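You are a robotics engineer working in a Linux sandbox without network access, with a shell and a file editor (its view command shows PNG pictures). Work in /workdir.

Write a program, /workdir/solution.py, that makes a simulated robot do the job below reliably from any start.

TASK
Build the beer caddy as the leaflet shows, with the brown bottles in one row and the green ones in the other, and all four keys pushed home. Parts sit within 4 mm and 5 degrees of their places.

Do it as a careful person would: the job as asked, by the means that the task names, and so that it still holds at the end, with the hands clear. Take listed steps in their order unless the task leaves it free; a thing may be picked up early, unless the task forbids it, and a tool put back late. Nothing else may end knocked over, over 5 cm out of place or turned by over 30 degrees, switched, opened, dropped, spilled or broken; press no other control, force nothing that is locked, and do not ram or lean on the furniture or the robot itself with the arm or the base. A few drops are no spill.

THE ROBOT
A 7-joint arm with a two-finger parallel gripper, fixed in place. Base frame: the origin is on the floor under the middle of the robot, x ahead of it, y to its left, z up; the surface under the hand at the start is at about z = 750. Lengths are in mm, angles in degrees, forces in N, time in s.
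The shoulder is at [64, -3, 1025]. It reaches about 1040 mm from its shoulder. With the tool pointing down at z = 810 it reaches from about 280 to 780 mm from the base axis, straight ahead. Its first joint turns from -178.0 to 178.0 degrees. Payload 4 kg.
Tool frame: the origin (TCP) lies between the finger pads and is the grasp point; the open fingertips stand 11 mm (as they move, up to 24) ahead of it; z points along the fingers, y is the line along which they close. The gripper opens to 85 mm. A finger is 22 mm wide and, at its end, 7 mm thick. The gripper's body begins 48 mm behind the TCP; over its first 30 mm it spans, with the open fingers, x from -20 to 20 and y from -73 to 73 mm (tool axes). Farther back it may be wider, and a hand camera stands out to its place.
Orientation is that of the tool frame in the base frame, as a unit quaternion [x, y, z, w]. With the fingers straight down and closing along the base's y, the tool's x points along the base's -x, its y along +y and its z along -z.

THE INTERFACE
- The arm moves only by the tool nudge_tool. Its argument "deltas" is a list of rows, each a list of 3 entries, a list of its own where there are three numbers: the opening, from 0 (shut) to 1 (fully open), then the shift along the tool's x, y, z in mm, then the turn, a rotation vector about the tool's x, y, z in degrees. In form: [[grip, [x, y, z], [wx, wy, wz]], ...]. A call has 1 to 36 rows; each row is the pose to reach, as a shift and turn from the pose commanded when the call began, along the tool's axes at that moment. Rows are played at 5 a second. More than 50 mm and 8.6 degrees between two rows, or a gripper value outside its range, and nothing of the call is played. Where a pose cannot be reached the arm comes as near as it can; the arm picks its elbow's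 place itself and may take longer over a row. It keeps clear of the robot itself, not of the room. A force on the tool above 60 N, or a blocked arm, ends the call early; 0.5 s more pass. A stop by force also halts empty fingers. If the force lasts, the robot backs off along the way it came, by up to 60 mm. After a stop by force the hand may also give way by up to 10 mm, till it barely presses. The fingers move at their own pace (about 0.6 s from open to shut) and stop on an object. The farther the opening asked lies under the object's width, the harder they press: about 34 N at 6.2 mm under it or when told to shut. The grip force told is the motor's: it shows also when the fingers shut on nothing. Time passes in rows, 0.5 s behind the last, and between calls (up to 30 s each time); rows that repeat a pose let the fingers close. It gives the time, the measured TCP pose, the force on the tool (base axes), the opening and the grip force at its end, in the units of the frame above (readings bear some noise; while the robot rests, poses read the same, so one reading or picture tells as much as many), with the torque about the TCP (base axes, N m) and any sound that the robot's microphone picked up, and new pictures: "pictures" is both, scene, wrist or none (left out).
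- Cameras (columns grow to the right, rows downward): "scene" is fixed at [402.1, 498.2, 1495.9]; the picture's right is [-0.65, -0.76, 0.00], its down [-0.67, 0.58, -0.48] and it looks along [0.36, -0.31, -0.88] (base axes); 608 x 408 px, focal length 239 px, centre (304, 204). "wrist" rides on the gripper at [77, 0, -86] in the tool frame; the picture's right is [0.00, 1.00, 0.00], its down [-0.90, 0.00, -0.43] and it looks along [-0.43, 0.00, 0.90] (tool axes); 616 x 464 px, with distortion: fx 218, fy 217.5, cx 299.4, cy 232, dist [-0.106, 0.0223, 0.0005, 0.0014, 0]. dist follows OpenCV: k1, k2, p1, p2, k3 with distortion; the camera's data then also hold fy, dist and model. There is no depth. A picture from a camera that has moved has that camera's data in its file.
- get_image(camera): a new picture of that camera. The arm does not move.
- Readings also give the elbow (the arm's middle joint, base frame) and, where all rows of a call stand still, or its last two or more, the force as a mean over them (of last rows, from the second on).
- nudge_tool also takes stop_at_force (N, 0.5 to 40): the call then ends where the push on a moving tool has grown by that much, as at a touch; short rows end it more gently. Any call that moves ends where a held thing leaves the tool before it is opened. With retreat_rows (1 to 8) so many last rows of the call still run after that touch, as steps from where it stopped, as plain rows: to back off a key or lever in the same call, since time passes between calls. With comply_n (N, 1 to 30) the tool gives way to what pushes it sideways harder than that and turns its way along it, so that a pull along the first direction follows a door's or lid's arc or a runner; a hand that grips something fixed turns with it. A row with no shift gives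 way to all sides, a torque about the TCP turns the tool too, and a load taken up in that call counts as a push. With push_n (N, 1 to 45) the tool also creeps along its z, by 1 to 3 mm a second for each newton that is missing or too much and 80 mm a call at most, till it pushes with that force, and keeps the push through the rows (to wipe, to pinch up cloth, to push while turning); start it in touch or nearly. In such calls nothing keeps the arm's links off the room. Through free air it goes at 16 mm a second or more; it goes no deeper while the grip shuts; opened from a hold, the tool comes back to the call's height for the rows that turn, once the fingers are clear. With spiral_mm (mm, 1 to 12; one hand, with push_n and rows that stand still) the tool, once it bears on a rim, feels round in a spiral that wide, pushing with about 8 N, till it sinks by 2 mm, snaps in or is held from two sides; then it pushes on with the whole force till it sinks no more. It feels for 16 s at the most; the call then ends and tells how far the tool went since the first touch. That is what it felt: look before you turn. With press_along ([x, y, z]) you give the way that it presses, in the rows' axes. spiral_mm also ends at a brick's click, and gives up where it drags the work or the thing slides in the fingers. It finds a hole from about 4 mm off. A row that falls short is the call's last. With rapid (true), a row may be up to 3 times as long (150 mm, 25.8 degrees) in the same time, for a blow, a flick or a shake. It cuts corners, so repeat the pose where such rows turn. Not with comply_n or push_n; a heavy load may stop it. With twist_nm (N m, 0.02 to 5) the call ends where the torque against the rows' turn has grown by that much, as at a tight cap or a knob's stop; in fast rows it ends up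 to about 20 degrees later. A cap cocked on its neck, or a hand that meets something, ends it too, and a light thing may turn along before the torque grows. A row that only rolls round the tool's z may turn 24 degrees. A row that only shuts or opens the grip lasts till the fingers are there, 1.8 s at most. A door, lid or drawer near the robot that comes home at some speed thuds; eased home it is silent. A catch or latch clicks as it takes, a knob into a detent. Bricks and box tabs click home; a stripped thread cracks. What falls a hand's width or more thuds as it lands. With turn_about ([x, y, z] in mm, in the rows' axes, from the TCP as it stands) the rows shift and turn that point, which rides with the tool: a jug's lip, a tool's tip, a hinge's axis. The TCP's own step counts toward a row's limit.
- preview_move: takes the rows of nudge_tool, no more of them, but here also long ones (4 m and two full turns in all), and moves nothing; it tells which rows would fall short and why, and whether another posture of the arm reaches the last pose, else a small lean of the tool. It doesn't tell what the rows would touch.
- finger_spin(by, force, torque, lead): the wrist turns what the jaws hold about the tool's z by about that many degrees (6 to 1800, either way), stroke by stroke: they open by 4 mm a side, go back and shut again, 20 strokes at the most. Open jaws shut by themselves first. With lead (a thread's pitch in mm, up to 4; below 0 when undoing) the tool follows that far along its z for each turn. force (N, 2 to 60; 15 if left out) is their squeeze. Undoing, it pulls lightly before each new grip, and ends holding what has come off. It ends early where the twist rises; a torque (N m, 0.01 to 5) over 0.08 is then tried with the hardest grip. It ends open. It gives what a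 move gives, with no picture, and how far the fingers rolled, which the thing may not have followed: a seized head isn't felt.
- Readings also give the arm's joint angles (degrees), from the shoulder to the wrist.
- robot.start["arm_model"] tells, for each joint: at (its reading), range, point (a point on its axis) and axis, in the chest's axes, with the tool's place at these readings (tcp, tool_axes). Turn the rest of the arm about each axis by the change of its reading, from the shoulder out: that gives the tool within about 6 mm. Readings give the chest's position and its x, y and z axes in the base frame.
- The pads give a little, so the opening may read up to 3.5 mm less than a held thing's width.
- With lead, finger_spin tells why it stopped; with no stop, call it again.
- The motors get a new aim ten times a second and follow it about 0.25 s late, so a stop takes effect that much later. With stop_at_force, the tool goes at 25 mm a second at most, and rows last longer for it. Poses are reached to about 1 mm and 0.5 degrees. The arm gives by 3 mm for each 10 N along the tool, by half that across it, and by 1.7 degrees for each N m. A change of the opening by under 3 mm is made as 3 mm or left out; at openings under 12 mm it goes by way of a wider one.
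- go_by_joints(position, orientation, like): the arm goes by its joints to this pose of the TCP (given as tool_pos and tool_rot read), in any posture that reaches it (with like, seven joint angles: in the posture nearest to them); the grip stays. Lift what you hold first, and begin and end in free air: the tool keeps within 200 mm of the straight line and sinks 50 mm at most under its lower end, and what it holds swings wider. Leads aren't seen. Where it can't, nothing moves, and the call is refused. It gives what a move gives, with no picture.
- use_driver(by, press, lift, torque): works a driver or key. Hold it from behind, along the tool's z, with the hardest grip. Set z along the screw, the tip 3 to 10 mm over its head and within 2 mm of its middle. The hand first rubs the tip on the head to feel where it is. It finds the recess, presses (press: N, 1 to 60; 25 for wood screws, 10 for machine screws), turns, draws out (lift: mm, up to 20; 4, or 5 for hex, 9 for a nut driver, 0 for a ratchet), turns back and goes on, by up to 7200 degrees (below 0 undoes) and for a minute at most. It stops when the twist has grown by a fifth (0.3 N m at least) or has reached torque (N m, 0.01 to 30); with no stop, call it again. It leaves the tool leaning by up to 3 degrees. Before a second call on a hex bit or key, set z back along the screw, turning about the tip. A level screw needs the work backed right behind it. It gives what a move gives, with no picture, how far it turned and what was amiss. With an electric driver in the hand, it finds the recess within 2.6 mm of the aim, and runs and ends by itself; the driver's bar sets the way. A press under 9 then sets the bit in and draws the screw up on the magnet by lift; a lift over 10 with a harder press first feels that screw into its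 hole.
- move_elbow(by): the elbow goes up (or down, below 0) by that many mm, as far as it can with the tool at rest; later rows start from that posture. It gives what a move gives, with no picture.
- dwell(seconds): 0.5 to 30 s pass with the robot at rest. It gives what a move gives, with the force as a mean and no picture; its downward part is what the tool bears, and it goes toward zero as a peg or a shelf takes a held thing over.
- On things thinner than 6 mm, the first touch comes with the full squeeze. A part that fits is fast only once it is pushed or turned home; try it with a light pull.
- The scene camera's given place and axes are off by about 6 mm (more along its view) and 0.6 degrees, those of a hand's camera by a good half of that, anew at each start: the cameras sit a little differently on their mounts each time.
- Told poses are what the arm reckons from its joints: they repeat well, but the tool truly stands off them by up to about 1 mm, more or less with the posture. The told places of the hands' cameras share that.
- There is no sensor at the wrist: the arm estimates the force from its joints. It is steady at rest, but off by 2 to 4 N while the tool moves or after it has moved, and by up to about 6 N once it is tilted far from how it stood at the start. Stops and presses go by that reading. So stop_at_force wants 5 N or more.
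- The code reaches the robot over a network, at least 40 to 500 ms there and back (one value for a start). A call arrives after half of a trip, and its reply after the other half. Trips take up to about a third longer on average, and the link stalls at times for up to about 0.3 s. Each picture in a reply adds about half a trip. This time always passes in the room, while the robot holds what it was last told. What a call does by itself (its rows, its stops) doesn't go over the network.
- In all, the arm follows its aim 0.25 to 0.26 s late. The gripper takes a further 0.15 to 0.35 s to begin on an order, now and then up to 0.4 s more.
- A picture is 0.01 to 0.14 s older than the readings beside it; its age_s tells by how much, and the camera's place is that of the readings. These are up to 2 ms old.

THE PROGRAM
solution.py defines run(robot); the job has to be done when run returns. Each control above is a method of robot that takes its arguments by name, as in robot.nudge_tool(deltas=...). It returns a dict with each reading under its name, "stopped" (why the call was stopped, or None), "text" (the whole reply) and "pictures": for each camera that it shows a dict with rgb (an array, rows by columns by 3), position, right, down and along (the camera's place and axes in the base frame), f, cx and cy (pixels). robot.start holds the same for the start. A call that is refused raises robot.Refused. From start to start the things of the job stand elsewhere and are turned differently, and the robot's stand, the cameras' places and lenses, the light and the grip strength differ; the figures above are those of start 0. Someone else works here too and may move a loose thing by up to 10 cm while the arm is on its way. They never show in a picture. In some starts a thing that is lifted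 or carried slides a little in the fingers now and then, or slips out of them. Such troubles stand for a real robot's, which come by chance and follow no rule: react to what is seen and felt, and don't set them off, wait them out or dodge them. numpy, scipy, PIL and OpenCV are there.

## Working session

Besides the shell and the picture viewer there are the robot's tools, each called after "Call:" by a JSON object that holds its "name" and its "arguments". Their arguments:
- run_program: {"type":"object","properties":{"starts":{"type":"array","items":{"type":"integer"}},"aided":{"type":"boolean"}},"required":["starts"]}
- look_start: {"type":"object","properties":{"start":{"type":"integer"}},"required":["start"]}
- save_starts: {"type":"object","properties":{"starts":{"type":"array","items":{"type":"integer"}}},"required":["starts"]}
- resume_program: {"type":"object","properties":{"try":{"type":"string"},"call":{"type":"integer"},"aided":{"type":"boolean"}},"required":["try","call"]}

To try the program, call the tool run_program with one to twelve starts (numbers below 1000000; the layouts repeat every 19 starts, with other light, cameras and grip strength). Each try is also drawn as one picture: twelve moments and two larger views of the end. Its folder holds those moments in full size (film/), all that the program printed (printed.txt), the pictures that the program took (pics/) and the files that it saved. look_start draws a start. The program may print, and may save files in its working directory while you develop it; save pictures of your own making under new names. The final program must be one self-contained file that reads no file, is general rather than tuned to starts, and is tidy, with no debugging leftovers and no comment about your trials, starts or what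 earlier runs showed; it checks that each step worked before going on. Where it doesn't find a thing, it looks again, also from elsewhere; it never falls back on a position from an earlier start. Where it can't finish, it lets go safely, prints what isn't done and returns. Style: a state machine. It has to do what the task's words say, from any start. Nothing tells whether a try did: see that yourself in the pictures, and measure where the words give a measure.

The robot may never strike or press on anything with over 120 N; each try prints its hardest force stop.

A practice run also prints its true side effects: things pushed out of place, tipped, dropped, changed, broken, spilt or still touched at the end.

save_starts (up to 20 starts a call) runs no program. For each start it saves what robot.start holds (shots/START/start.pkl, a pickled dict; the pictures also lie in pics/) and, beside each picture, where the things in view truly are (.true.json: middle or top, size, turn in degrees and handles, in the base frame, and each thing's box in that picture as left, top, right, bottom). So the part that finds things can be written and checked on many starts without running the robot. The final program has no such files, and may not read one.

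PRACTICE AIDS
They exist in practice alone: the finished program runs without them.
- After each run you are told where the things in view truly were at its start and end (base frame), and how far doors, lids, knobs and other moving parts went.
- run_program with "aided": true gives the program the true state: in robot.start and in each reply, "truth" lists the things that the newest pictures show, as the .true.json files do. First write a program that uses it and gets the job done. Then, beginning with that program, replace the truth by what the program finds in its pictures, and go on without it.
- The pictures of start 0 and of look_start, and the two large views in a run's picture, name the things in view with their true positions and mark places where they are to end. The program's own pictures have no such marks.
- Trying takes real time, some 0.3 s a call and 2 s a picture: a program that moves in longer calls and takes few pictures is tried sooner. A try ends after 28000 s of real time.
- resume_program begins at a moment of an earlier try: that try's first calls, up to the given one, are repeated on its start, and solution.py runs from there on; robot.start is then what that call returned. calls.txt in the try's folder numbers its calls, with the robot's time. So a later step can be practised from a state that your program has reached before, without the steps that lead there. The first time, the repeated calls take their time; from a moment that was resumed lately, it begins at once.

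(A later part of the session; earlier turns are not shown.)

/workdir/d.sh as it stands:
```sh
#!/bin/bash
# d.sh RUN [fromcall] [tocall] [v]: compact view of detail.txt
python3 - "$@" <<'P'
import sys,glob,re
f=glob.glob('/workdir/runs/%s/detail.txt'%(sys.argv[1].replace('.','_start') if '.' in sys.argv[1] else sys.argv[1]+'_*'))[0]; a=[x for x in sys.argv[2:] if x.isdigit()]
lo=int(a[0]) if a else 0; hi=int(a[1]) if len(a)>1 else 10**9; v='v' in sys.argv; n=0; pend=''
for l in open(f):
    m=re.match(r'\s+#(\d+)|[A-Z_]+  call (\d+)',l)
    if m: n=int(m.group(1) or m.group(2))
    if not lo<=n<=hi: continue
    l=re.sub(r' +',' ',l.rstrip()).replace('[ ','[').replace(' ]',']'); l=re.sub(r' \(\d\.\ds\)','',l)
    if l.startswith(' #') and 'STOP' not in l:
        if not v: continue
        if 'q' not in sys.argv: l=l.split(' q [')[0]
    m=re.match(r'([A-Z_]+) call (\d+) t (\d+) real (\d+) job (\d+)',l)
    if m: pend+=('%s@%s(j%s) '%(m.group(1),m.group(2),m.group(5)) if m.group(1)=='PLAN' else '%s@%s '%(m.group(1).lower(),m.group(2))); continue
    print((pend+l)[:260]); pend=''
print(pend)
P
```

```bash
cd /workdir; ./d.sh 026.33 213 222 v | cut -c1-150 | grep -v UNEXP; echo; ./d.sh 026.19 | grep -B7 -A2 "TROUBLE the part" | grep -v "key pic\|stock" | cut -c1-190 | head -70
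```

```text
 #213 rows 7 sf 15 p [453.2 -68. 951.1] F [0. -2. -2.3] w 8.8
align@213  [58] slide pic 214 still sh 0.91 n 67 T-est [0.7 0.6 -0.] yaw 0.4 tilt 0/0.1
 [59] hold pic 214 xzp [-0. 0.4 -0.1] cad [-0.4 0.3 0.3 -0. 0.] sh 0.82 n 59 sup 0.82 T-est [0.6 0. 0.5] yaw 0.5 tilt 0/0.2 | T-est [0.9 0.2 -0.3]
insert@214  #215 rows 3 sf 14 p [452.3 -69.2 946.7] F [0.5 -0.7 -2.7] w 8.8
 #216 rows 2 sf 14 p [451.6 -68.6 945.6] F [0.1 -1.2 -2.5] w 8.8
 #217 rows 10 sf 14 p [452.2 -68.6 936.7] F [-1. -1.9 -1.6] w 8.8
 #218 rows 8 sf 14 p [452.1 -68.8 905.8] F [1.8 -0.8 -1.8] w 8.8
 #219 rows 10 sf 14 p [452.5 -68.2 897.1] F [0.6 -1.7 0.1] w 8.8
 #220 rows 9 sf 12 p [452.2 -69. 890.3] F [0.2 -0.6 -2.6] w 8.8
 #220 STOP stopped in row 5: the force on the tool changed by as much a [0.2 -0.6 -2.6]
TROUBLE the part is stuck
recover@220  #221 rows 21 sf 30 p [428.5 -69.5 978.4] F [-0.3 -0.9 -7.4] w 9.2
 [60] slide pic 222 SLID [1.3 3.5 -5.7] sh 0.64 n 67 T-est [1.7 -2. 0.] yaw 0.3 tilt 8/5.5


 UNEXPECTED caddy end [539.0, 189.0, 884.0] yaw -101.0 tilt 2 off 4
 [71] slide pic 259 still sh 0.94 n 35 T-est [-2.2 0.9 -14.5] yaw 0.2 tilt 3/0.6
 [72] hold pic 259 xzp [-0.1 0.3 -0.1] cad [-2.1 -0.6 -0.2 0.2 0.] sh 0.45 n 30 sup 0.66 T-est [-2.3 0.1 -14.1] yaw 0.5 tilt 3/0.5 | T-est [1.4 -0.2 0.2]
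 UNEXPECTED caddy side [454.0, 102.0, 900.0] yaw -100.0 tilt 2 off 14
 [73] slide pic 261 still sh 0.97 n 35 T-est [-1.3 0.1 -13.8] yaw 0.6 tilt 2/0.4
 [74] hold pic 261 xzp [-0. 0.1 0.] cad [2.6 0.2 -0. 0.1 0.] sh 0.52 n 35 sup 0.79 T-est [-1.3 0.1 -13.7] yaw 0.4 tilt 2/0.4 | T-est [-1.1 -0.4 0.]
insert@261  #267 STOP stopped in row 8: the force on the tool changed by as much a [-1. 0.9 -0.1]
TROUBLE the part is stuck
recover@267 carry@268  UNEXPECTED caddy side [432.0, 108.0, 924.0] yaw -100.0 tilt 0 off 16
 [75] slide pic 269 still sh 0.91 n 35 T-est [-0.9 -0.5 -16.] yaw 0.4 tilt 0/0.1
 UNEXPECTED caddy side [433.0, 109.0, 923.0] yaw -100.0 tilt 0 off 16
 [76] slide pic 271 still sh 0.91 n 35 T-est [-0.4 -0.2 -16.4] yaw 0.4 tilt 0/0.1
approach@271 align@272  UNEXPECTED caddy side [455.0, 105.0, 898.0] yaw -100.0 tilt 0 off 16
 [77] slide pic 273 still sh 0.97 n 35 T-est [-0.5 -0.4 -16.] yaw 0.4 tilt 0/0.1
 [78] hold pic 273 xzp [-0. 0.1 0.] cad [-0.6 -0.4 -0.2 0.2 0.] sh 0.53 n 35 sup 0.82 T-est [-0.5 -0.4 -15.9] yaw 0.3 tilt 0/0.1 | T-est [-0.5 -0. 0.2]
insert@273  #279 STOP stopped in row 8: the force on the tool changed by as much a [-0.3 -0.8 0.3]
TROUBLE the part is stuck
recover@279 carry@280  UNEXPECTED caddy side [433.0, 107.0, 924.0] yaw -100.0 tilt 0 off 16
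 [79] slide pic 281 still sh 0.86 n 35 T-est [-1.3 -0.6 -16.] yaw -0.0 tilt 0/0.2
--
 #300 STOP stopped in row 10: the force on the tool changed by as much [0. -1.7 0.7]
 UNEXPECTED caddy side [534.0, -249.0, 802.0] yaw -5.0 tilt 1 off 15
 [86] hold pic 302 xzp [-0. -0. 0.] cad [0. 0.9 -0.5 -0.6 0.] sh 0.22 n 14 sup 0.78 T-est [-0.5 1. -14.6] yaw -0.3 tilt 1/0.1 | T-est [-0.5 -1. 0.5]
 [87] hold pic 306 xzp [-0. -0. 0.] cad [-0.2 0.5 -0.5 -0.7 0.] sh 0.26 n 17 sup 0.77 T-est [-0.7 0.4 -15.2] yaw -1.1 tilt 0/0.2 | T-est [-0.3 -0.5 0.5]
 #308 STOP stopped in row 10: the force on the tool changed by as much [-2.9 0.7 1.3]
 UNEXPECTED caddy side [533.0, -249.0, 801.0] yaw -6.0 tilt 1 off 16
 [88] hold pic 310 xzp [-0. -0. -0.] cad [-0.3 0.6 -0.6 -0.7 0.] sh 0.34 n 23 sup 0.76 T-est [0.4 0.7 -15.7] yaw -1.1 tilt 1/0.4 | T-est [-0.2 -0.6 0.6]
TROUBLE the part does not go in
recover@310 carry@311  UNEXPECTED caddy side [533.0, -248.0, 843.0] yaw -5.0 tilt 1 off 16
 [89] slide pic 312 still sh 1.00 n 35 T-est [-0.2 0.8 -16.] yaw -0.6 tilt 1/0.3
--
insert@316  #321 STOP stopped in row 10: the force on the tool changed by as much [-1.1 0.8 1.]
 [93] hold pic 323 xzp [-0. -0. 0.] cad [-0.4 0.5 -0.5 -0.7 0.] sh 0.33 n 22 sup 0.74 T-est [-0.4 0.7 -14.4] yaw -1.0 tilt 0/0.4 | T-est [-0.1 -0.6 0.5]
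 [94] hold pic 327 xzp [-0. 0. -0.] cad [-0.1 0.6 -0.4 -0.7 0.] sh 0.27 n 19 sup 0.77 T-est [-0.4 1. -15.2] yaw -1.1 tilt 1/0.1 | T-est [-0.4 -0.7 0.4]
 #329 STOP stopped in row 10: the force on the tool changed by as much [-0.9 0.8 0.8]
 [95] hold pic 331 xzp [-0. 0. -0.] cad [-0.3 0.6 -0.5 -0.6 0.] sh 0.32 n 21 sup 0.78 T-est [-0. 1. -15.6] yaw -1.1 tilt 1/0.1 | T-est [-0.2 -0.6 0.5]
 #333 STOP stopped in row 10: the force on the tool changed by as much [2.3 0.8 0.1]
 [96] hold pic 335 xzp [0. 0. -0.] cad [-0.5 0.6 -0.6 -0.6 0.] sh 0.26 n 18 sup 0.75 T-est [-0.8 0.9 -14.8] yaw -1.1 tilt 1/0.5 | T-est [-0. -0.7 0.6]
TROUBLE the part does not go in
recover@335 carry@336  [97] slide pic 337 still sh 0.83 n 35 T-est [0.5 1.4 -15.6] yaw -1.1 tilt 1/0.2
 [98] slide pic 339 still sh 0.83 n 35 T-est [0.4 1.4 -15.4] yaw -1.1 tilt 1/0.2
--
 [102] hold pic 350 xzp [-0. -0. 0.] cad [-0.5 0.6 -0.4 -0.7 0.] sh 0.27 n 18 sup 0.77 T-est [0.4 1.9 -11.] yaw -1.3 tilt 1/0.1 | T-est [-0. -0.7 0.4]
 #352 STOP stopped in row 10: the force on the tool changed by as much [-1.4 -1.8 -1.]
 UNEXPECTED caddy side [533.0, -250.0, 815.0] yaw -6.0 tilt 1 off 11
 [103] hold pic 354 xzp [0. 0. -0.] cad [-0.6 0.5 -0.5 -0.7 0.] sh 0.35 n 24 sup 0.78 T-est [0.4 1.2 -10.8] yaw -0.9 tilt 1/0.3 | T-est [0.1 -0.6 0.5]
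 #356 STOP stopped in row 10: the force on the tool changed by as much [-0.1 -0.2 -0.1]
 UNEXPECTED caddy side [533.0, -250.0, 814.0] yaw -6.0 tilt 0 off 11
 [104] hold pic 358 xzp [-0. 0. -0.] cad [-0.3 0.8 -0.4 -0.6 0.] sh 0.33 n 23 sup 0.77 T-est [0. 1.8 -10.4] yaw -1.1 tilt 0/0.1 | T-est [-0.2 -0.8 0.4]
TROUBLE the part does not go in
recover@358 let_go@359  #360 STOP stopped in row 13: the force on the tool changed by as much [0.1 -0.6 -0.4]
rise@362 survey@362  UNEXPECTED caddy side [533.0, -249.0, 798.0] yaw -5.0 tilt 0 off 11
--
 [112] slide pic 391 still sh 0.68 n 64 T-est [1.6 -0.2 -10.4] yaw 0.2 tilt 1/0.2
approach@391 align@392  UNEXPECTED caddy side [455.0, 105.0, 903.0] yaw -100.0 tilt 0 off 11
 [113] slide pic 393 still sh 0.89 n 64 T-est [1.3 -0.2 -10.4] yaw 0.2 tilt 0/0.2
 [114] hold pic 393 xzp [-0. 0.2 -0.] cad [0.8 -0.5 -0.4 0. 0.] sh 0.49 n 32 sup 0.87 T-est [1.3 -0.6 -10.2] yaw 0.4 tilt 0/0.2 | T-est [-0.9 0.4 0.4]
insert@393  UNEXPECTED caddy side [455.0, 104.0, 863.0] yaw -100.0 tilt 3 off 6
 [115] hold pic 400 xzp [0. -0. 0.] cad [-1.3 0.8 -0.5 0.4 0.] sh 0.51 n 34 sup 0.73 T-est [-0.4 -0.1 -6.3] yaw -0.1 tilt 3/0.3 | T-est [-1.7 0.2 0.5]
 #403 STOP stopped in row 9: the force on the tool changed by as much a [0.2 -1.3 0.9]
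TROUBLE the part is stuck
recover@403 carry@404  UNEXPECTED caddy side [434.0, 109.0, 931.0] yaw -100.0 tilt 1 off 9
 [116] slide pic 405 still sh 0.68 n 64 T-est [0.5 -0.5 -8.7] yaw 0.3 tilt 1/0.3
 UNEXPECTED caddy side [432.0, 108.0, 931.0] yaw -100.0 tilt 1 off 8
 [117] slide pic 407 still sh 0.57 n 64 T-est [0.8 -0.2 -8.4] yaw -0.3 tilt 1/0.5
approach@407 align@408  UNEXPECTED caddy side [454.0, 104.0, 905.0] yaw -100.0 tilt 1 off 8
 [118] slide pic 409 still sh 0.95 n 64 T-est [1.4 -0.2 -8.2] yaw -0.3 tilt 1/0.2
 [119] hold pic 409 xzp [-0. 0.1 -0.] cad [-0. -0.5 -0.2 -0.4 0.] sh 0.51 n 33 sup 0.85 T-est [1.4 -0.4 -8.] yaw -0.3 tilt 1/0.2 | T-est [-0.6 -0.1 0.2]
insert@409  touch beyond -9.8
TROUBLE the part is stuck
```

```bash
cd /workdir && ls && wc -l src/*.py
```

```text
cal.pkl
colours.pkl
d.sh
dbg.py
dev.py
e1.py
e2.py
e3.py
e4.py
e5.py
ed.py
geo.py
holds.py
lib0.py
mk.sh
mkd.sh
mont.py
mount0.npy
pics
rs.sh
runs
shots
show.py
slides.pkl
solution.py
src
src_025
st.py
start0
sv
t.sh
t1.py
t10.py
t11.py
t12.py
t13.py
t14.py
t15.py
t16.py
t17.py
t18.py
t19.py
t2.py
t20.py
t21.py
t22.py
t23.py
t24.py
t25.py
t26.py
t27.py
t28.py
t29.py
t3.py
t30.py
t31.py
t32.py
t33.py
t34.py
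t4.py
t5.py
t6.py
t7.py
t8.py
t9.py
up.py
v
worlds.pkl
xp.py
   225 src/a_geom.py
    97 src/b_parts.py
   234 src/c_view.py
   162 src/d_kinds.py
   445 src/e_find.py
   155 src/f_arm.py
   457 src/g_plan.py
   504 src/h_job.py
  2279 total
```

```bash
cd /workdir && cat src/a_geom.py src/b_parts.py src/c_view.py
```

```text
import copy
import functools
import itertools

import cv2
import numpy as np
from scipy import ndimage
from scipy.sparse import csgraph
from scipy.spatial import ConvexHull
from scipy.spatial.transform import Rotation

TABLE = 750.0
BOARD = 8.0
UP = np.array([0.0, 0.0, 1.0])


# ---------------------------------------------------------------- poses (4 x 4, mm, degrees)

def shift(x=0.0, y=0.0, z=0.0):
    T = np.eye(4)
    T[:3, 3] = x, y, z
    return T


def turn(x=0.0, y=0.0, z=0.0):
    T = np.eye(4)
    T[:3, :3] = cv2.Rodrigues(np.radians([x, y, z]))[0]
    return T


def inv(T):
    out = np.eye(4)
    out[:3, :3] = T[:3, :3].T
    out[:3, 3] = -T[:3, :3].T @ T[:3, 3]
    return out


def carry(T, points):
    return np.asarray(points, float) @ T[:3, :3].T + T[:3, 3]


def screw(v):
    return shift(*v[:3]) @ turn(*v[3:])


def unscrew(T):
    return np.r_[T[:3, 3], Rotation.from_matrix(T[:3, :3]).as_rotvec(degrees=True)]


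def flat(x, y, z, yaw):
    return shift(x, y, z) @ turn(z=yaw)


def yaw_of(T):
    return np.degrees(np.arctan2(T[1, 0], T[0, 0]))


def levelled(T):
    """The pose, standing on the table."""
    return flat(T[0, 3], T[1, 3], TABLE, yaw_of(T))


def tilt_of(T):
    return np.degrees(np.arccos(np.clip(T[2, 2], -1, 1)))


def bearing(v):
    return np.degrees(np.arctan2(v[1], v[0]))


def wrap(angle, period=360.0):
    return (angle + period / 2) % period - period / 2


def norm(v):
    return np.linalg.norm(v, axis=-1)


def ramp(x, zero, one):
    return np.clip((x - zero) / (one - zero), 0, 1)


def raised(T, dz):
    return shift(z=dz) @ T


def hand_pose(point, heading, pitch=0.0):
    """Fingers down, the camera behind them as seen along the heading; pitch swings them forward."""
    return shift(*point) @ turn(z=heading) @ turn(y=180.0 - pitch)


# ---------------------------------------------------------------- shapes

def box(xs, ys, zs):
    return np.array(list(itertools.product(xs, ys, zs)), float)


def plate(outline, thickness):
    """A convex outline in x and z, with its thickness along y."""
    return np.array([(x, y, z) for x, z in outline for y in (-thickness / 2, thickness / 2)], float)


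def mirrored(solids, axis):
    flip = np.ones(3)
    flip[axis] = -1
    return list(solids) + [s * flip for s in solids]


def circle(radius, z, count=12):
    angles = np.linspace(0, 2 * np.pi, count, endpoint=False)
    return np.c_[radius * np.cos(angles), radius * np.sin(angles), np.full(count, float(z))]


def hull_of(corners):
    """Face planes and edges of a convex solid."""
    equations = ConvexHull(corners).equations
    planes = equations[np.unique(np.round(equations, 4) + 0.0, axis=0, return_index=True)[1]]
    touching = np.abs(corners @ planes[:, :3].T + planes[:, 3]) < 1e-3
    edges = [(corners[i], corners[j]) for i, j in itertools.combinations(range(len(corners)), 2)
             if np.sum(touching[i] & touching[j]) >= 2 and norm(corners[i] - corners[j]) > 1e-3]
    return planes, edges


def skin(solid, spacing):
    """Points all over a convex solid's surface."""
    planes, edges = hull_of(solid)
    points = [np.linspace(a, b, int(norm(b - a) / spacing) + 2) for a, b in edges]
    for plane in planes:
        face = solid[np.abs(solid @ plane[:3] + plane[3]) < 1e-3]
        middle = face.mean(0)
        axes = np.linalg.svd(face - middle)[2][:2]
        steps = np.arange(-12, 13) * 2.0 * spacing
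        grid = middle + box(steps, steps, [0])[:, :2] @ axes
        points.append(grid[(grid @ planes[:, :3].T + planes[:, 3]).max(1) < 1e-3])
    return np.unique(np.round(np.vstack(points), 1), axis=0)


class Shape:
    """A union of convex solids."""

    def __init__(self, solids, spacing=3.0):
        self.solids, self.spacing = solids, spacing
        self.hulls = [hull_of(s) for s in solids]
        most = max(len(p) for p, _ in self.hulls)
        self.planes = np.array([p[np.arange(most) % len(p)] for p, _ in self.hulls])
        self.bounds = np.array([(s.min(0), s.max(0)) for s in solids])
        self.corners = np.vstack(solids)
        self.low, self.high = self.corners.min(0), self.corners.max(0)
        self.centre = (self.low + self.high) / 2
        self.radius = norm(self.high - self.low) / 2

    def surface(self):
        return np.vstack([skin(s, 3 * self.spacing) for s in self.solids])

    def creases(self):
        """Points along the edges that show, and the edges' directions there."""
        points, ways = [], []
        for a, b in (edge for _, edges in self.hulls for edge in edges):
            length = norm(b - a)
            if length < 3.5:
                continue
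            count = int((length - 2.5) / self.spacing) + 1
            way = (b - a) / length
            on_edge = (a + b) / 2 + (np.arange(count) - (count - 1) / 2)[:, None] * self.spacing * way
            u = np.cross(way, [0.3, 0.5, 0.81])
            u /= norm(u)
            ring = circle(0.2, 0, 24) @ np.array([u, np.cross(way, u), way])
            inside = self.heights((on_edge[:, None] + ring).reshape(-1, 3)).max(2).min(1) < 1e-6
            filled = inside.reshape(count, -1).mean(1)
            real = (np.abs(filled - 0.5) > 0.09) & (filled < 0.95)
            points.append(on_edge[real])
            ways.append(np.tile(way, (real.sum(), 1)))
        return np.vstack(points), np.vstack(ways)

    def edges(self, eye):
        return self.creases

    def heights(self, points):
        flat_planes = self.planes.reshape(-1, 4)
        return (points @ flat_planes[:, :3].T + flat_planes[:, 3]).reshape(len(points), *self.planes.shape[:2])

    def distance(self, points):
        """Distance from the shape, on the safe side; below 0 inside."""
        beyond = np.maximum(self.bounds[:, 0] - points[:, None], points[:, None] - self.bounds[:, 1])
        by_bounds, by_faces = norm(np.maximum(beyond, 0)), self.heights(points).max(2)
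        return np.where(by_faces > 0, np.maximum(by_bounds, by_faces), by_faces).min(1)

    def hides(self, eye, points, grow=-0.05):
        """Whether the shape lies between the eye and each point."""
        at_eye = self.heights(eye[None]) - grow
        slope = self.heights(points) - grow - at_eye
        slope[np.abs(slope) < 1e-9] = 1e-9
        crossing = -at_eye / slope
        enter = np.where(slope < 0, crossing, 0.0).max(2)
        leave = np.where(slope > 0, crossing, 1.0).min(2)
        return (np.maximum(enter, 0.0) < np.minimum(leave, 1.0)).any(1)


class Round(Shape):
    """A stack of cut cones (r0, z0, r1, z1) round the z axis, with some rims (r, z) that show as edges."""

    def __init__(self, cones, rims):
        super().__init__([np.vstack([circle(r0, z0), circle(r1, z1)]) for r0, z0, r1, z1 in cones], 4.0)
        self.cones, self.rims = np.array(cones, float), np.vstack([circle(r, z, 36) for r, z in rims])

    def edges(self, eye):
        points, ways = [self.rims], [np.cross(UP, self.rims) / norm(self.rims[:, :2])[:, None]]
        for r0, z0, r1, z1 in self.cones:
            slope = (r1 - r0) / (z1 - z0)
            facing = (r0 + slope * (eye[2] - z0)) / max(norm(eye[:2]), 1e-6)
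            if abs(facing) < 0.98 and z1 - z0 > 8:
                heights = np.arange(z0 + 3, z1 - 2, self.spacing)[:, None]
                for angle in np.arctan2(eye[1], eye[0]) + np.arccos(facing) * np.array([1, -1]):
                    out = np.array([np.cos(angle), np.sin(angle), 0])
                    points.append((r0 + slope * (heights - z0)) * out + heights * UP)
                    ways.append(np.tile((UP + slope * out) / np.hypot(1, slope), (len(heights), 1)))
        return np.vstack(points), np.vstack(ways)

    def distance(self, points):
        r, z = norm(points[:, :2])[:, None], points[:, 2:]
        r0, z0, r1, z1 = self.cones.T
        slope = (r1 - r0) / (z1 - z0)
        return np.maximum((r - r0 - slope * (z - z0)) / np.hypot(1, slope), np.maximum(z0 - z, z - z1)).min(1)


# ---------------------------------------------------------------- the parts
# Each part stands on its origin, with x along its length and z up.

def frame(xs, ys, zs, hole_xs, hole_ys):
    """A flat box with an upright hole."""
    return [box((xs[0], hole_xs[0]), ys, zs), box((hole_xs[1], xs[1]), ys, zs),
            box(hole_xs, (ys[0], hole_ys[0]), zs), box(hole_xs, (hole_ys[1], ys[1]), zs)]


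def tapered(x0, x1, ys, zs, bevel):
    return np.vstack([box([x0], ys, zs), box([x1], (ys[0] + bevel, ys[1] - bevel), (zs[0] + bevel, zs[1] - bevel))])


FLOOR = Shape(
    mirrored([box((-96, 96), (3.5, 62), (14, 26)), box((-96, 96), (44, 60), (0, 14))], 1)
    + [box((-96, 96), (-3.5, 3.5), (14, 21))]
    + mirrored(frame((96, 133), (-30, 30), (14, 26), (108, 123), (-5.5, 5.5))
               + [tapered(133, 136, (-30, 30), (14, 26), 2)], 0))

END = Shape(
    [box((-30.5, 30.5), (-6, 6), (0, 13.5)), box((-30.5, 30.5), (-6, 6), (26.5, 75))]
    + mirrored([box((30.5, 86), (-6, 6), (0, 75)),
                plate([(72.5, 75), (86, 75), (86, 115), (74.5, 115), (72.5, 113)], 12),
                plate([(0, 75), (62.5, 75), (62.5, 113), (60.5, 115), (0, 115)], 12),
                plate([(11.5, 115), (56, 115), (27, 260), (19, 268), (11.5, 268)], 12)], 0)
    + [box((-11.5, 11.5), (-6, 6), (115, 237.6)), box((-11.5, 11.5), (-6, 6), (254.6, 268))])
SIDE = Shape([box((-122, 122), (-4.5, 4.5), (40, 80)), box((-95.5, 95.5), (-4.5, 4.5), (0, 40))]
             + mirrored([box((108.5, 122), (-4.5, 4.5), (0, 40))], 0))
LONG = Shape([np.vstack([box((-95, 95), (-3, 3), (3, 35)), box((-93, 93), (-1.5, 1.5), [0])]),
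              plate([(-28.5, 35), (28.5, 35), (28.5, 63), (26.5, 65), (-26.5, 65), (-28.5, 63)], 6)]
             + mirrored([plate([(35.5, 35), (95, 35), (95, 65), (37.5, 65), (35.5, 63)], 6)], 0))
SHORT = Shape([box((-62, 62), (-3, 3), (30, 60))]
              + mirrored([plate([(3.5, 30), (62, 30), (62, 2), (60, 0), (5.5, 0), (3.5, 2)], 6)], 0))
HANDLE = Shape([box((-108, 108), (-11, 11), (0, 16))]
               + mirrored([box((108, 123), (5.5, 11), (0, 16)), box((108, 123), (-11, -5.5), (0, 16)),
                           box((123, 133), (-11, 11), (0, 16)), tapered(133, 136, (-11, 11), (0, 16), 2)], 0))
KEY = Shape([np.vstack([box((-7, 7), (-5, 5), (2.5, 22)), box((-5, 5), (-3, 3), [0])]),
             box((-7, 7), (-11, 11), (22, 44))], 2.0)
BOTTLE = Round([(27.6, 0, 27.6, 105), (27.6, 105, 13, 150), (13, 150, 13, 186), (14, 186, 14, 191)],
               [(27.6, 0), (14, 191)])
LABELLED_BOTTLE = Round(BOTTLE.cones, [(27.6, 0), (27.6, 34), (27.6, 91)])

RACK_PITCH = 44.0
RACK = Shape([box((-158, 158), (-196, 66), (-BOARD, 0))]
             + [box((x - reach, x + reach), (RACK_PITCH * row + side * (half + 0.5), RACK_PITCH * row + side * (half + 8.5)),
                    (0, 22))
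                for x, row, half, reach in ((-80, 1, 3, 45), (80, 1, 3, 45), (0, 0, 3, 65), (0, -1, 4.5, 65),
                                            (0, -2, 4.5, 65), (0, -3, 6, 65), (0, -4, 6, 65)) for side in (1, -1)])
SOCKETS = np.array([(x, -54.0, 0.0) for x in (-120, -40, 40, 120)])
SOCKET_TOP = 24.0
TRAY = Shape([box((-158, 158), (-80, 190), (-BOARD, 0))]
             + [box((x - 11.5, x + 11.5), (y - 14, y + 14), (0, SOCKET_TOP)) for x, y, _ in SOCKETS]
             + mirrored([box((65, 75), (-19, 19), (0, 12))] + mirrored([box((65, 75), (11.5, 19), (12, 26))], 1), 0))
LEAFLET_SLOPE = 0.65
LEAFLET = Shape([box((-213, 213), (-3, 200), (0, 6)),
                 np.vstack([box((-213, 213), (-3, 170), [0]), box((-213, 213), (158, 170), [252])])])
PEDESTAL = Shape([box((-150, 150), (-110, 110), (0, 1100))])


# ---------------------------------------------------------------- the hand (tool frame)

def fingertip(opening):
    """How far the fingertips stand ahead of the TCP."""
    return -32.8 + np.sqrt(57.5 ** 2 - (opening / 2 - 5.5) ** 2)


def link(a, b, radius, half_width):
    """A bar between two points in y and z."""
    ends = np.vstack([circle(radius, 0, 6)[:, :2] + end for end in (a, b)])
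    return np.array([(x, y, z) for x in (-half_width, half_width) for y, z in ends[ConvexHull(ends).vertices]])


WRIST = Shape([box((-20, 20), (-22, 22), (-78, -49)), np.vstack([box((-20, 20), (-38, 38), (-78, -64)), circle(38, -104, 8)]),
               np.vstack([circle(39, -104, 8), circle(39, -230, 8)]),
               np.vstack([circle(41, -230, 8), circle(60, -290, 8), circle(60, -365, 8)]),
               box((-53, -30), (-16, 16), (-118, -84)), box((35, 80), (-45, 45), (-170, -135)),
               box((35, 98), (-13, 13), (-135, -105)), box((65, 98), (-13, 13), (-105, -83))], 4.0)


@functools.lru_cache(maxsize=None)
def fingers(opening):
    half, tip = opening / 2, fingertip(opening)
    swing = np.radians(33.2) - np.arcsin((half - 5.5) / 57.5)
    knuckle = 30.6 + 31.7 * np.cos(swing), -83.5 + 31.7 * np.sin(swing)
    inner, outer = (half + 7.5, tip - 44.5), (half + 25.5, tip - 51)
    return Shape(mirrored([box((-11, 11), (half, half + 7.5), (tip - 38, tip)),
                           np.vstack([box((-8, 8), (half + 7, half + 12), [tip - 6]),
                                      box((-8, 8), (half + 7, half + 14), [tip - 38])]),
                           link(inner, outer, 7, 13), link((13.2, -77.5), inner, 6, 18.5),
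                           link(knuckle, outer, 7, 13.5), link((30.6, -83.5), knuckle, 7, 13.5)], 1), 2.0)


@functools.lru_cache(maxsize=None)
def hand_points(opening):
    return np.vstack([fingers(opening).surface, WRIST.surface])


# ---------------------------------------------------------------- pictures

class Camera:
    """What all pictures of a camera share: its place on the hand, the correction of its told pose, its white balance."""

    def __init__(self):
        self.place, self.mount, self.gains = np.eye(4), np.eye(4), np.ones(3, np.float32)


class View:
    """One picture with its place, and with the hand's pose and opening at that time."""

    def __init__(self, picture, camera, tool, opening):
        self.rgb = np.asarray(picture["rgb"])[..., :3].astype(np.float32)
        u, _, vt = np.linalg.svd(np.array([picture["right"], picture["down"], picture["along"]], float).T)
        self.told = shift(*picture["position"])
        self.told[:3, :3] = u @ vt
        self.camera, self.tool, self.opening = camera, tool, int(round(opening))
        self.focal = np.array([picture["f"], picture.get("fy", picture["f"])], float)
        self.middle = np.array([picture["cx"], picture["cy"]], float)
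        self.lens = np.array(picture.get("dist", np.zeros(5)), float)

    @property
    def pose(self):
        return self.told @ self.camera.mount

    @property
    def eye(self):
        return self.pose[:3, 3]

    def pixels(self, points, pose=None):
        local = carry(inv(self.pose if pose is None else pose), points)
        depth = np.maximum(local[..., 2], 1e-3)
        x, y = local[..., 0] / depth, local[..., 1] / depth
        r2 = np.minimum(x * x + y * y, 9.0)
        k1, k2, p1, p2, k3 = self.lens
        radial = 1 + r2 * (k1 + r2 * (k2 + r2 * k3))
        bent = np.stack([x * radial + 2 * p1 * x * y + p2 * (r2 + 2 * x * x),
                         y * radial + p1 * (r2 + 2 * y * y) + 2 * p2 * x * y], -1)
        return np.clip(bent * self.focal + self.middle, -1e4, 1e4)

    def rays(self, pixels):
        matrix = np.array([[self.focal[0], 0, self.middle[0]], [0, self.focal[1], self.middle[1]], [0, 0, 1]])
        ideal = cv2.undistortPointsIter(np.asarray(pixels, float).reshape(-1, 1, 2), matrix, self.lens, None, None,
                                        (cv2.TERM_CRITERIA_COUNT, 20, 0))[:, 0]
        rays = np.c_[ideal, np.ones(len(ideal))] @ self.pose[:3, :3].T
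        return rays / norm(rays)[:, None]

    def on_level(self, pixels, z):
        rays = self.rays(pixels)
        return self.eye + rays * ((z - self.eye[2]) / np.minimum(rays[:, 2], -1e-3))[:, None]

    def frames(self, pixels, border=3):
        height, width = self.rgb.shape[:2]
        return ((pixels >= border) & (pixels <= (width - 1 - border, height - 1 - border))).all(-1)

    def around(self, solids):
        """A mask that is 0 on some convex solids, and 1 elsewhere."""
        mask = np.ones(self.rgb.shape[:2], np.uint8)
        for solid in solids:
            points = np.linspace(solid[:, None], solid, 7).reshape(-1, 3)
            points = points[(points - self.eye) @ self.pose[:3, 2] > 0.2 * norm(points - self.eye)]
            if len(points):
                cv2.fillConvexPoly(mask, cv2.convexHull(np.round(self.pixels(points)).astype(np.int32)), 0)
        return cv2.erode(mask, np.ones((4, 4)), borderValue=0).astype(np.float32)

    def unmasked(self):
        return self.around([carry(self.tool, solid) for solid in fingers(self.opening).solids + WRIST.solids[:2]])

    def ignoring(self, bodies):
        """This view with the bodies masked, as the hand is."""
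        view = copy.copy(self)
        view.colours = self.colours
        view.unmasked = self.unmasked * self.around([carry(T, solid) for shape, T in bodies for solid in shape.solids])
        return view

    def colours(self):
        """For each material, how much each pixel looks like it."""
        red, green, blue = np.log(cv2.GaussianBlur(self.rgb, (3, 3), 0.5) * self.camera.gains + 6).transpose(2, 0, 1)
        warm, cool, light = red - green, blue - green, red - np.log(120.0)
        plain = ramp(warm, -0.16, -0.07) * ramp(warm, 0.47, 0.35)
        found = {
            "table": ramp(warm, -0.06, -0.14) * ramp(cool, -0.48, -0.38),
            "paint": ramp(warm, -0.1, -0.25) * ramp(cool, -0.48, -0.38),
            "wood": plain * ramp(light, -0.1, 0.25) * ramp(cool, -0.15, -0.32) * ramp(cool, -1.05, -0.85),
            "bright": plain * ramp(light, -0.05, 0.3) * ramp(cool, -1.05, -0.85),
            "white": ramp(np.abs(warm), 0.16, 0.09) * ramp(cool, -0.26, -0.16) * ramp(light, -0.5, -0.15),
            "board": ramp(warm, 0.0, 0.07) * ramp(warm, 0.32, 0.22) * ramp(light, 0.3, 0.0) * ramp(cool, -0.42, -0.32),
            "walnut": ramp(warm, 0.14, 0.24) * ramp(warm, 0.55, 0.42) * ramp(light, 0.45, 0.2) * ramp(cool, -0.55, -0.42),
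            "orange": ramp(warm + 0.5 * cool, 0.08, 0.22)
            * np.maximum(ramp(light + 0.6 * warm, 0.3, 0.65), ramp(warm, 0.45, 0.65)),
            "gold": ramp(cool, -0.65, -0.9) * ramp(warm, -0.02, 0.08) * ramp(warm, 0.55, 0.43),
            "brown": ramp(warm, 0.0, 0.4) * ramp(light + 0.6 * warm, 0.65, 0.3),
            "green": ramp(warm, -0.12, -0.28) * ramp(cool, -0.3, -0.48)}
        found["amber"] = np.maximum(found["brown"], found["gold"])
        found["pale ale"] = np.maximum(found["green"], 0.4 * found["white"])
        found["shank"] = np.maximum.reduce([found["bright"] * ramp(cool, -0.05, -0.2), 0.25 * found["orange"],
                                            0.8 * ramp(warm + cool, -0.15, -0.28) * plain])
        return {name: np.round(255 * image).astype(np.uint8) for name, image in found.items()}

    def tint(self, colour, pixels):
        return sample(self.colours[colour], pixels) / np.float32(255)

    def sees(self, points, things=()):
        """Which points are in the picture, and neither behind the hand nor behind one of the things."""
        pixels = self.pixels(points)
        seen = self.frames(pixels) & (sample(self.unmasked, pixels) > 0.9)
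        for shape, T in things:
            back = inv(T)
            which = np.flatnonzero(seen)
            eye, local = carry(back, self.eye), carry(back, points[which])
            ray = local - eye
            nearest = np.clip(ray @ (shape.centre - eye) / np.sum(ray * ray, 1), 0, 1)
            near = norm(eye + ray * nearest[:, None] - shape.centre) < shape.radius + 3
            if near.any():
                seen[which[near][shape.hides(eye, local[near])]] = False
        return seen


def sample(image, pixels):
    """The image at an array of pixels."""
    count = pixels.size // 2
    table = np.zeros((-(-count // 256) * 256 + 256, 2), np.float32)
    table[:count] = pixels.reshape(-1, 2)
    values = cv2.remap(image, table.reshape(-1, 256, 2), None, cv2.INTER_LINEAR, borderMode=cv2.BORDER_REPLICATE)
    return values.reshape(len(table), -1)[:count].reshape(pixels.shape[:-1] + image.shape[2:])


def balance(views):
    """Sets the camera's white balance by the table's green."""
    spots = box(np.arange(280, 900, 15), np.arange(-600, 600, 15), [TABLE])
    seen = np.vstack([sample(view.rgb, view.pixels(spots[view.sees(spots)])) for view in views]) + 6
    tints = np.log(seen / seen[:, 1:2])
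    green = (tints[:, 0] < -0.08) & (tints[:, 2] > -0.5) & (tints[:, 2] < 0.15)
    if green.mean() > 0.1:
        views[0].camera.gains = np.exp((-0.24, 0, -0.18) - np.median(tints[green], 0)).astype(np.float32)


def evidence(views, colour, points, doubt=0.05):
    """How much the points look like a material, as a mean over the views that show them."""
    total, weight = 0.0, doubt
    for view in views:
        pixels, ray = view.pixels(points), view.eye - points
        steep = np.maximum(ray[..., 2] ** 2 / np.sum(ray * ray, -1), 0.3)
        shown = sample(view.unmasked, pixels) * steep
        total, weight = total + shown * view.tint(colour, pixels), weight + shown
    return total / weight


def find_edges(view, points, ways, reach):
    """For model edge points: the nearby picture edge, the direction across it, and its contrast."""
    at = view.pixels(points)
    along = view.pixels(points + 0.5 * ways) - at
    along /= np.maximum(norm(along), 1e-9)[:, None]
    across = along[:, ::-1] * (1, -1)
    steps = np.arange(-reach - 2.0, reach + 2.01, 0.5)
    line = at[:, None] + steps[None, :, None] * across[:, None]
    profile = sum(sample(view.rgb, line + k * along[:, None]) for k in (-1.0, 0.0, 1.0)) / 3
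    slope = norm(ndimage.gaussian_filter1d(profile, 1.3, axis=1, order=1, mode="nearest")) * 2
    inner = slope[:, 1:-1]
    peaks = (inner >= slope[:, :-2]) & (inner > slope[:, 2:]) & (np.abs(steps[1:-1]) <= reach)
    merit = np.sqrt(inner) * peaks * np.exp(-(steps[1:-1] / reach) ** 2)
    best = merit.argmax(1) + 1
    rows = np.arange(len(at))
    before, top, after = slope[rows, best - 1], slope[rows, best], slope[rows, best + 1]
    offset = steps[best] + 0.25 * np.clip((after - before) / np.maximum(2 * top - before - after, 1e-6), -1, 1)
    return at + offset[:, None] * across, across, top * (merit.max(1) > 0)


class Fit:
    """The outcome of fitting: values, how many edge points of the leading things the pictures bear out (as a share
    and as a count), that share for the other things (support), and a merit by which fits of the same things compare."""

    def __init__(self, values, borne_out, leading, ways):
        self.values, self.borne_out, self.ways = values, borne_out, ways
        self.count = int(np.sum(borne_out & leading))
        self.share = self.count / max(leading.sum(), 1)
        self.support = (np.sum(borne_out & ~leading) + 20) / (np.sum(~leading) + 30)
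        self.merit = np.sum((borne_out - 0.4) * (1 + leading))


def fit_edges(views, layout, leeway, reaches=(6, 4, 3, 2, 2), others=(), mount=None, start=None, group=1):
    """Finds the values for which the things of layout(values, view) lie best on the pictures' edges.

    leeway is how far each value is expected to be from 0; mount(values) may give the camera's correction. The
    first `group` things are those whose agreement is counted.
    """
    leeway = np.asarray(leeway, float)
    values = np.zeros(len(leeway)) if start is None else np.array(start, float)
    borne_out, leading, directions = np.zeros(0, bool), np.zeros(0, bool), np.zeros((0, 3))
    for reach in reaches:
        if mount:
            views[0].camera.mount = mount(values)
        matches, turned = [], []
        for view in views:
            things = layout(values, view)
            for index, (shape, T) in enumerate(things):
                points, ways = shape.edges(carry(inv(T), view.eye))
                seen = view.sees(carry(T, points), list(things) + list(others))
                if seen.any():
                    found = find_edges(view, carry(T, points[seen]), ways[seen] @ T[:3, :3].T, reach)
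                    matches.append((view, index, points[seen], *found))
                    turned.append(ways[seen] @ T[:3, :3].T)
        if not matches:
            break

        def misses(trial):
            placed = {view: layout(trial, view) for view in views}
            correction = mount(trial) if mount else None
            return np.concatenate([
                np.sum((view.pixels(carry(placed[view][index][1], points),
                                    None if correction is None else view.told @ correction) - target) * across, 1)
                for view, index, points, target, across, _ in matches])

        contrast = np.concatenate([m[-1] for m in matches])
        trust = np.clip((contrast - 3.0) / 15.0, 0, 1)
        base = misses(values)
        slopes = np.array([(misses(values + 0.01 * e) - base) / 0.01 for e in np.eye(len(values))]).T
        step = np.zeros(len(values))
        for scale in np.geomspace(reach / 1.5, max(0.4, reach / 5), 5):
            weight = trust / (1 + ((base + slopes @ step) / scale) ** 2) ** 2
            normal = (slopes.T * weight) @ slopes + np.diag(1 / leeway ** 2)
            step = -np.linalg.solve(normal, slopes.T @ (weight * base) + values / leeway ** 2)
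        values = values + step
        borne_out = (np.abs(base + slopes @ step) < 0.8) & (contrast > 5.0)
        leading = np.concatenate([np.full(len(m[2]), m[1] < group) for m in matches])
        directions = np.vstack(turned)
    if mount:
        views[0].camera.mount = mount(values)
    return Fit(values, borne_out, leading, directions)
```

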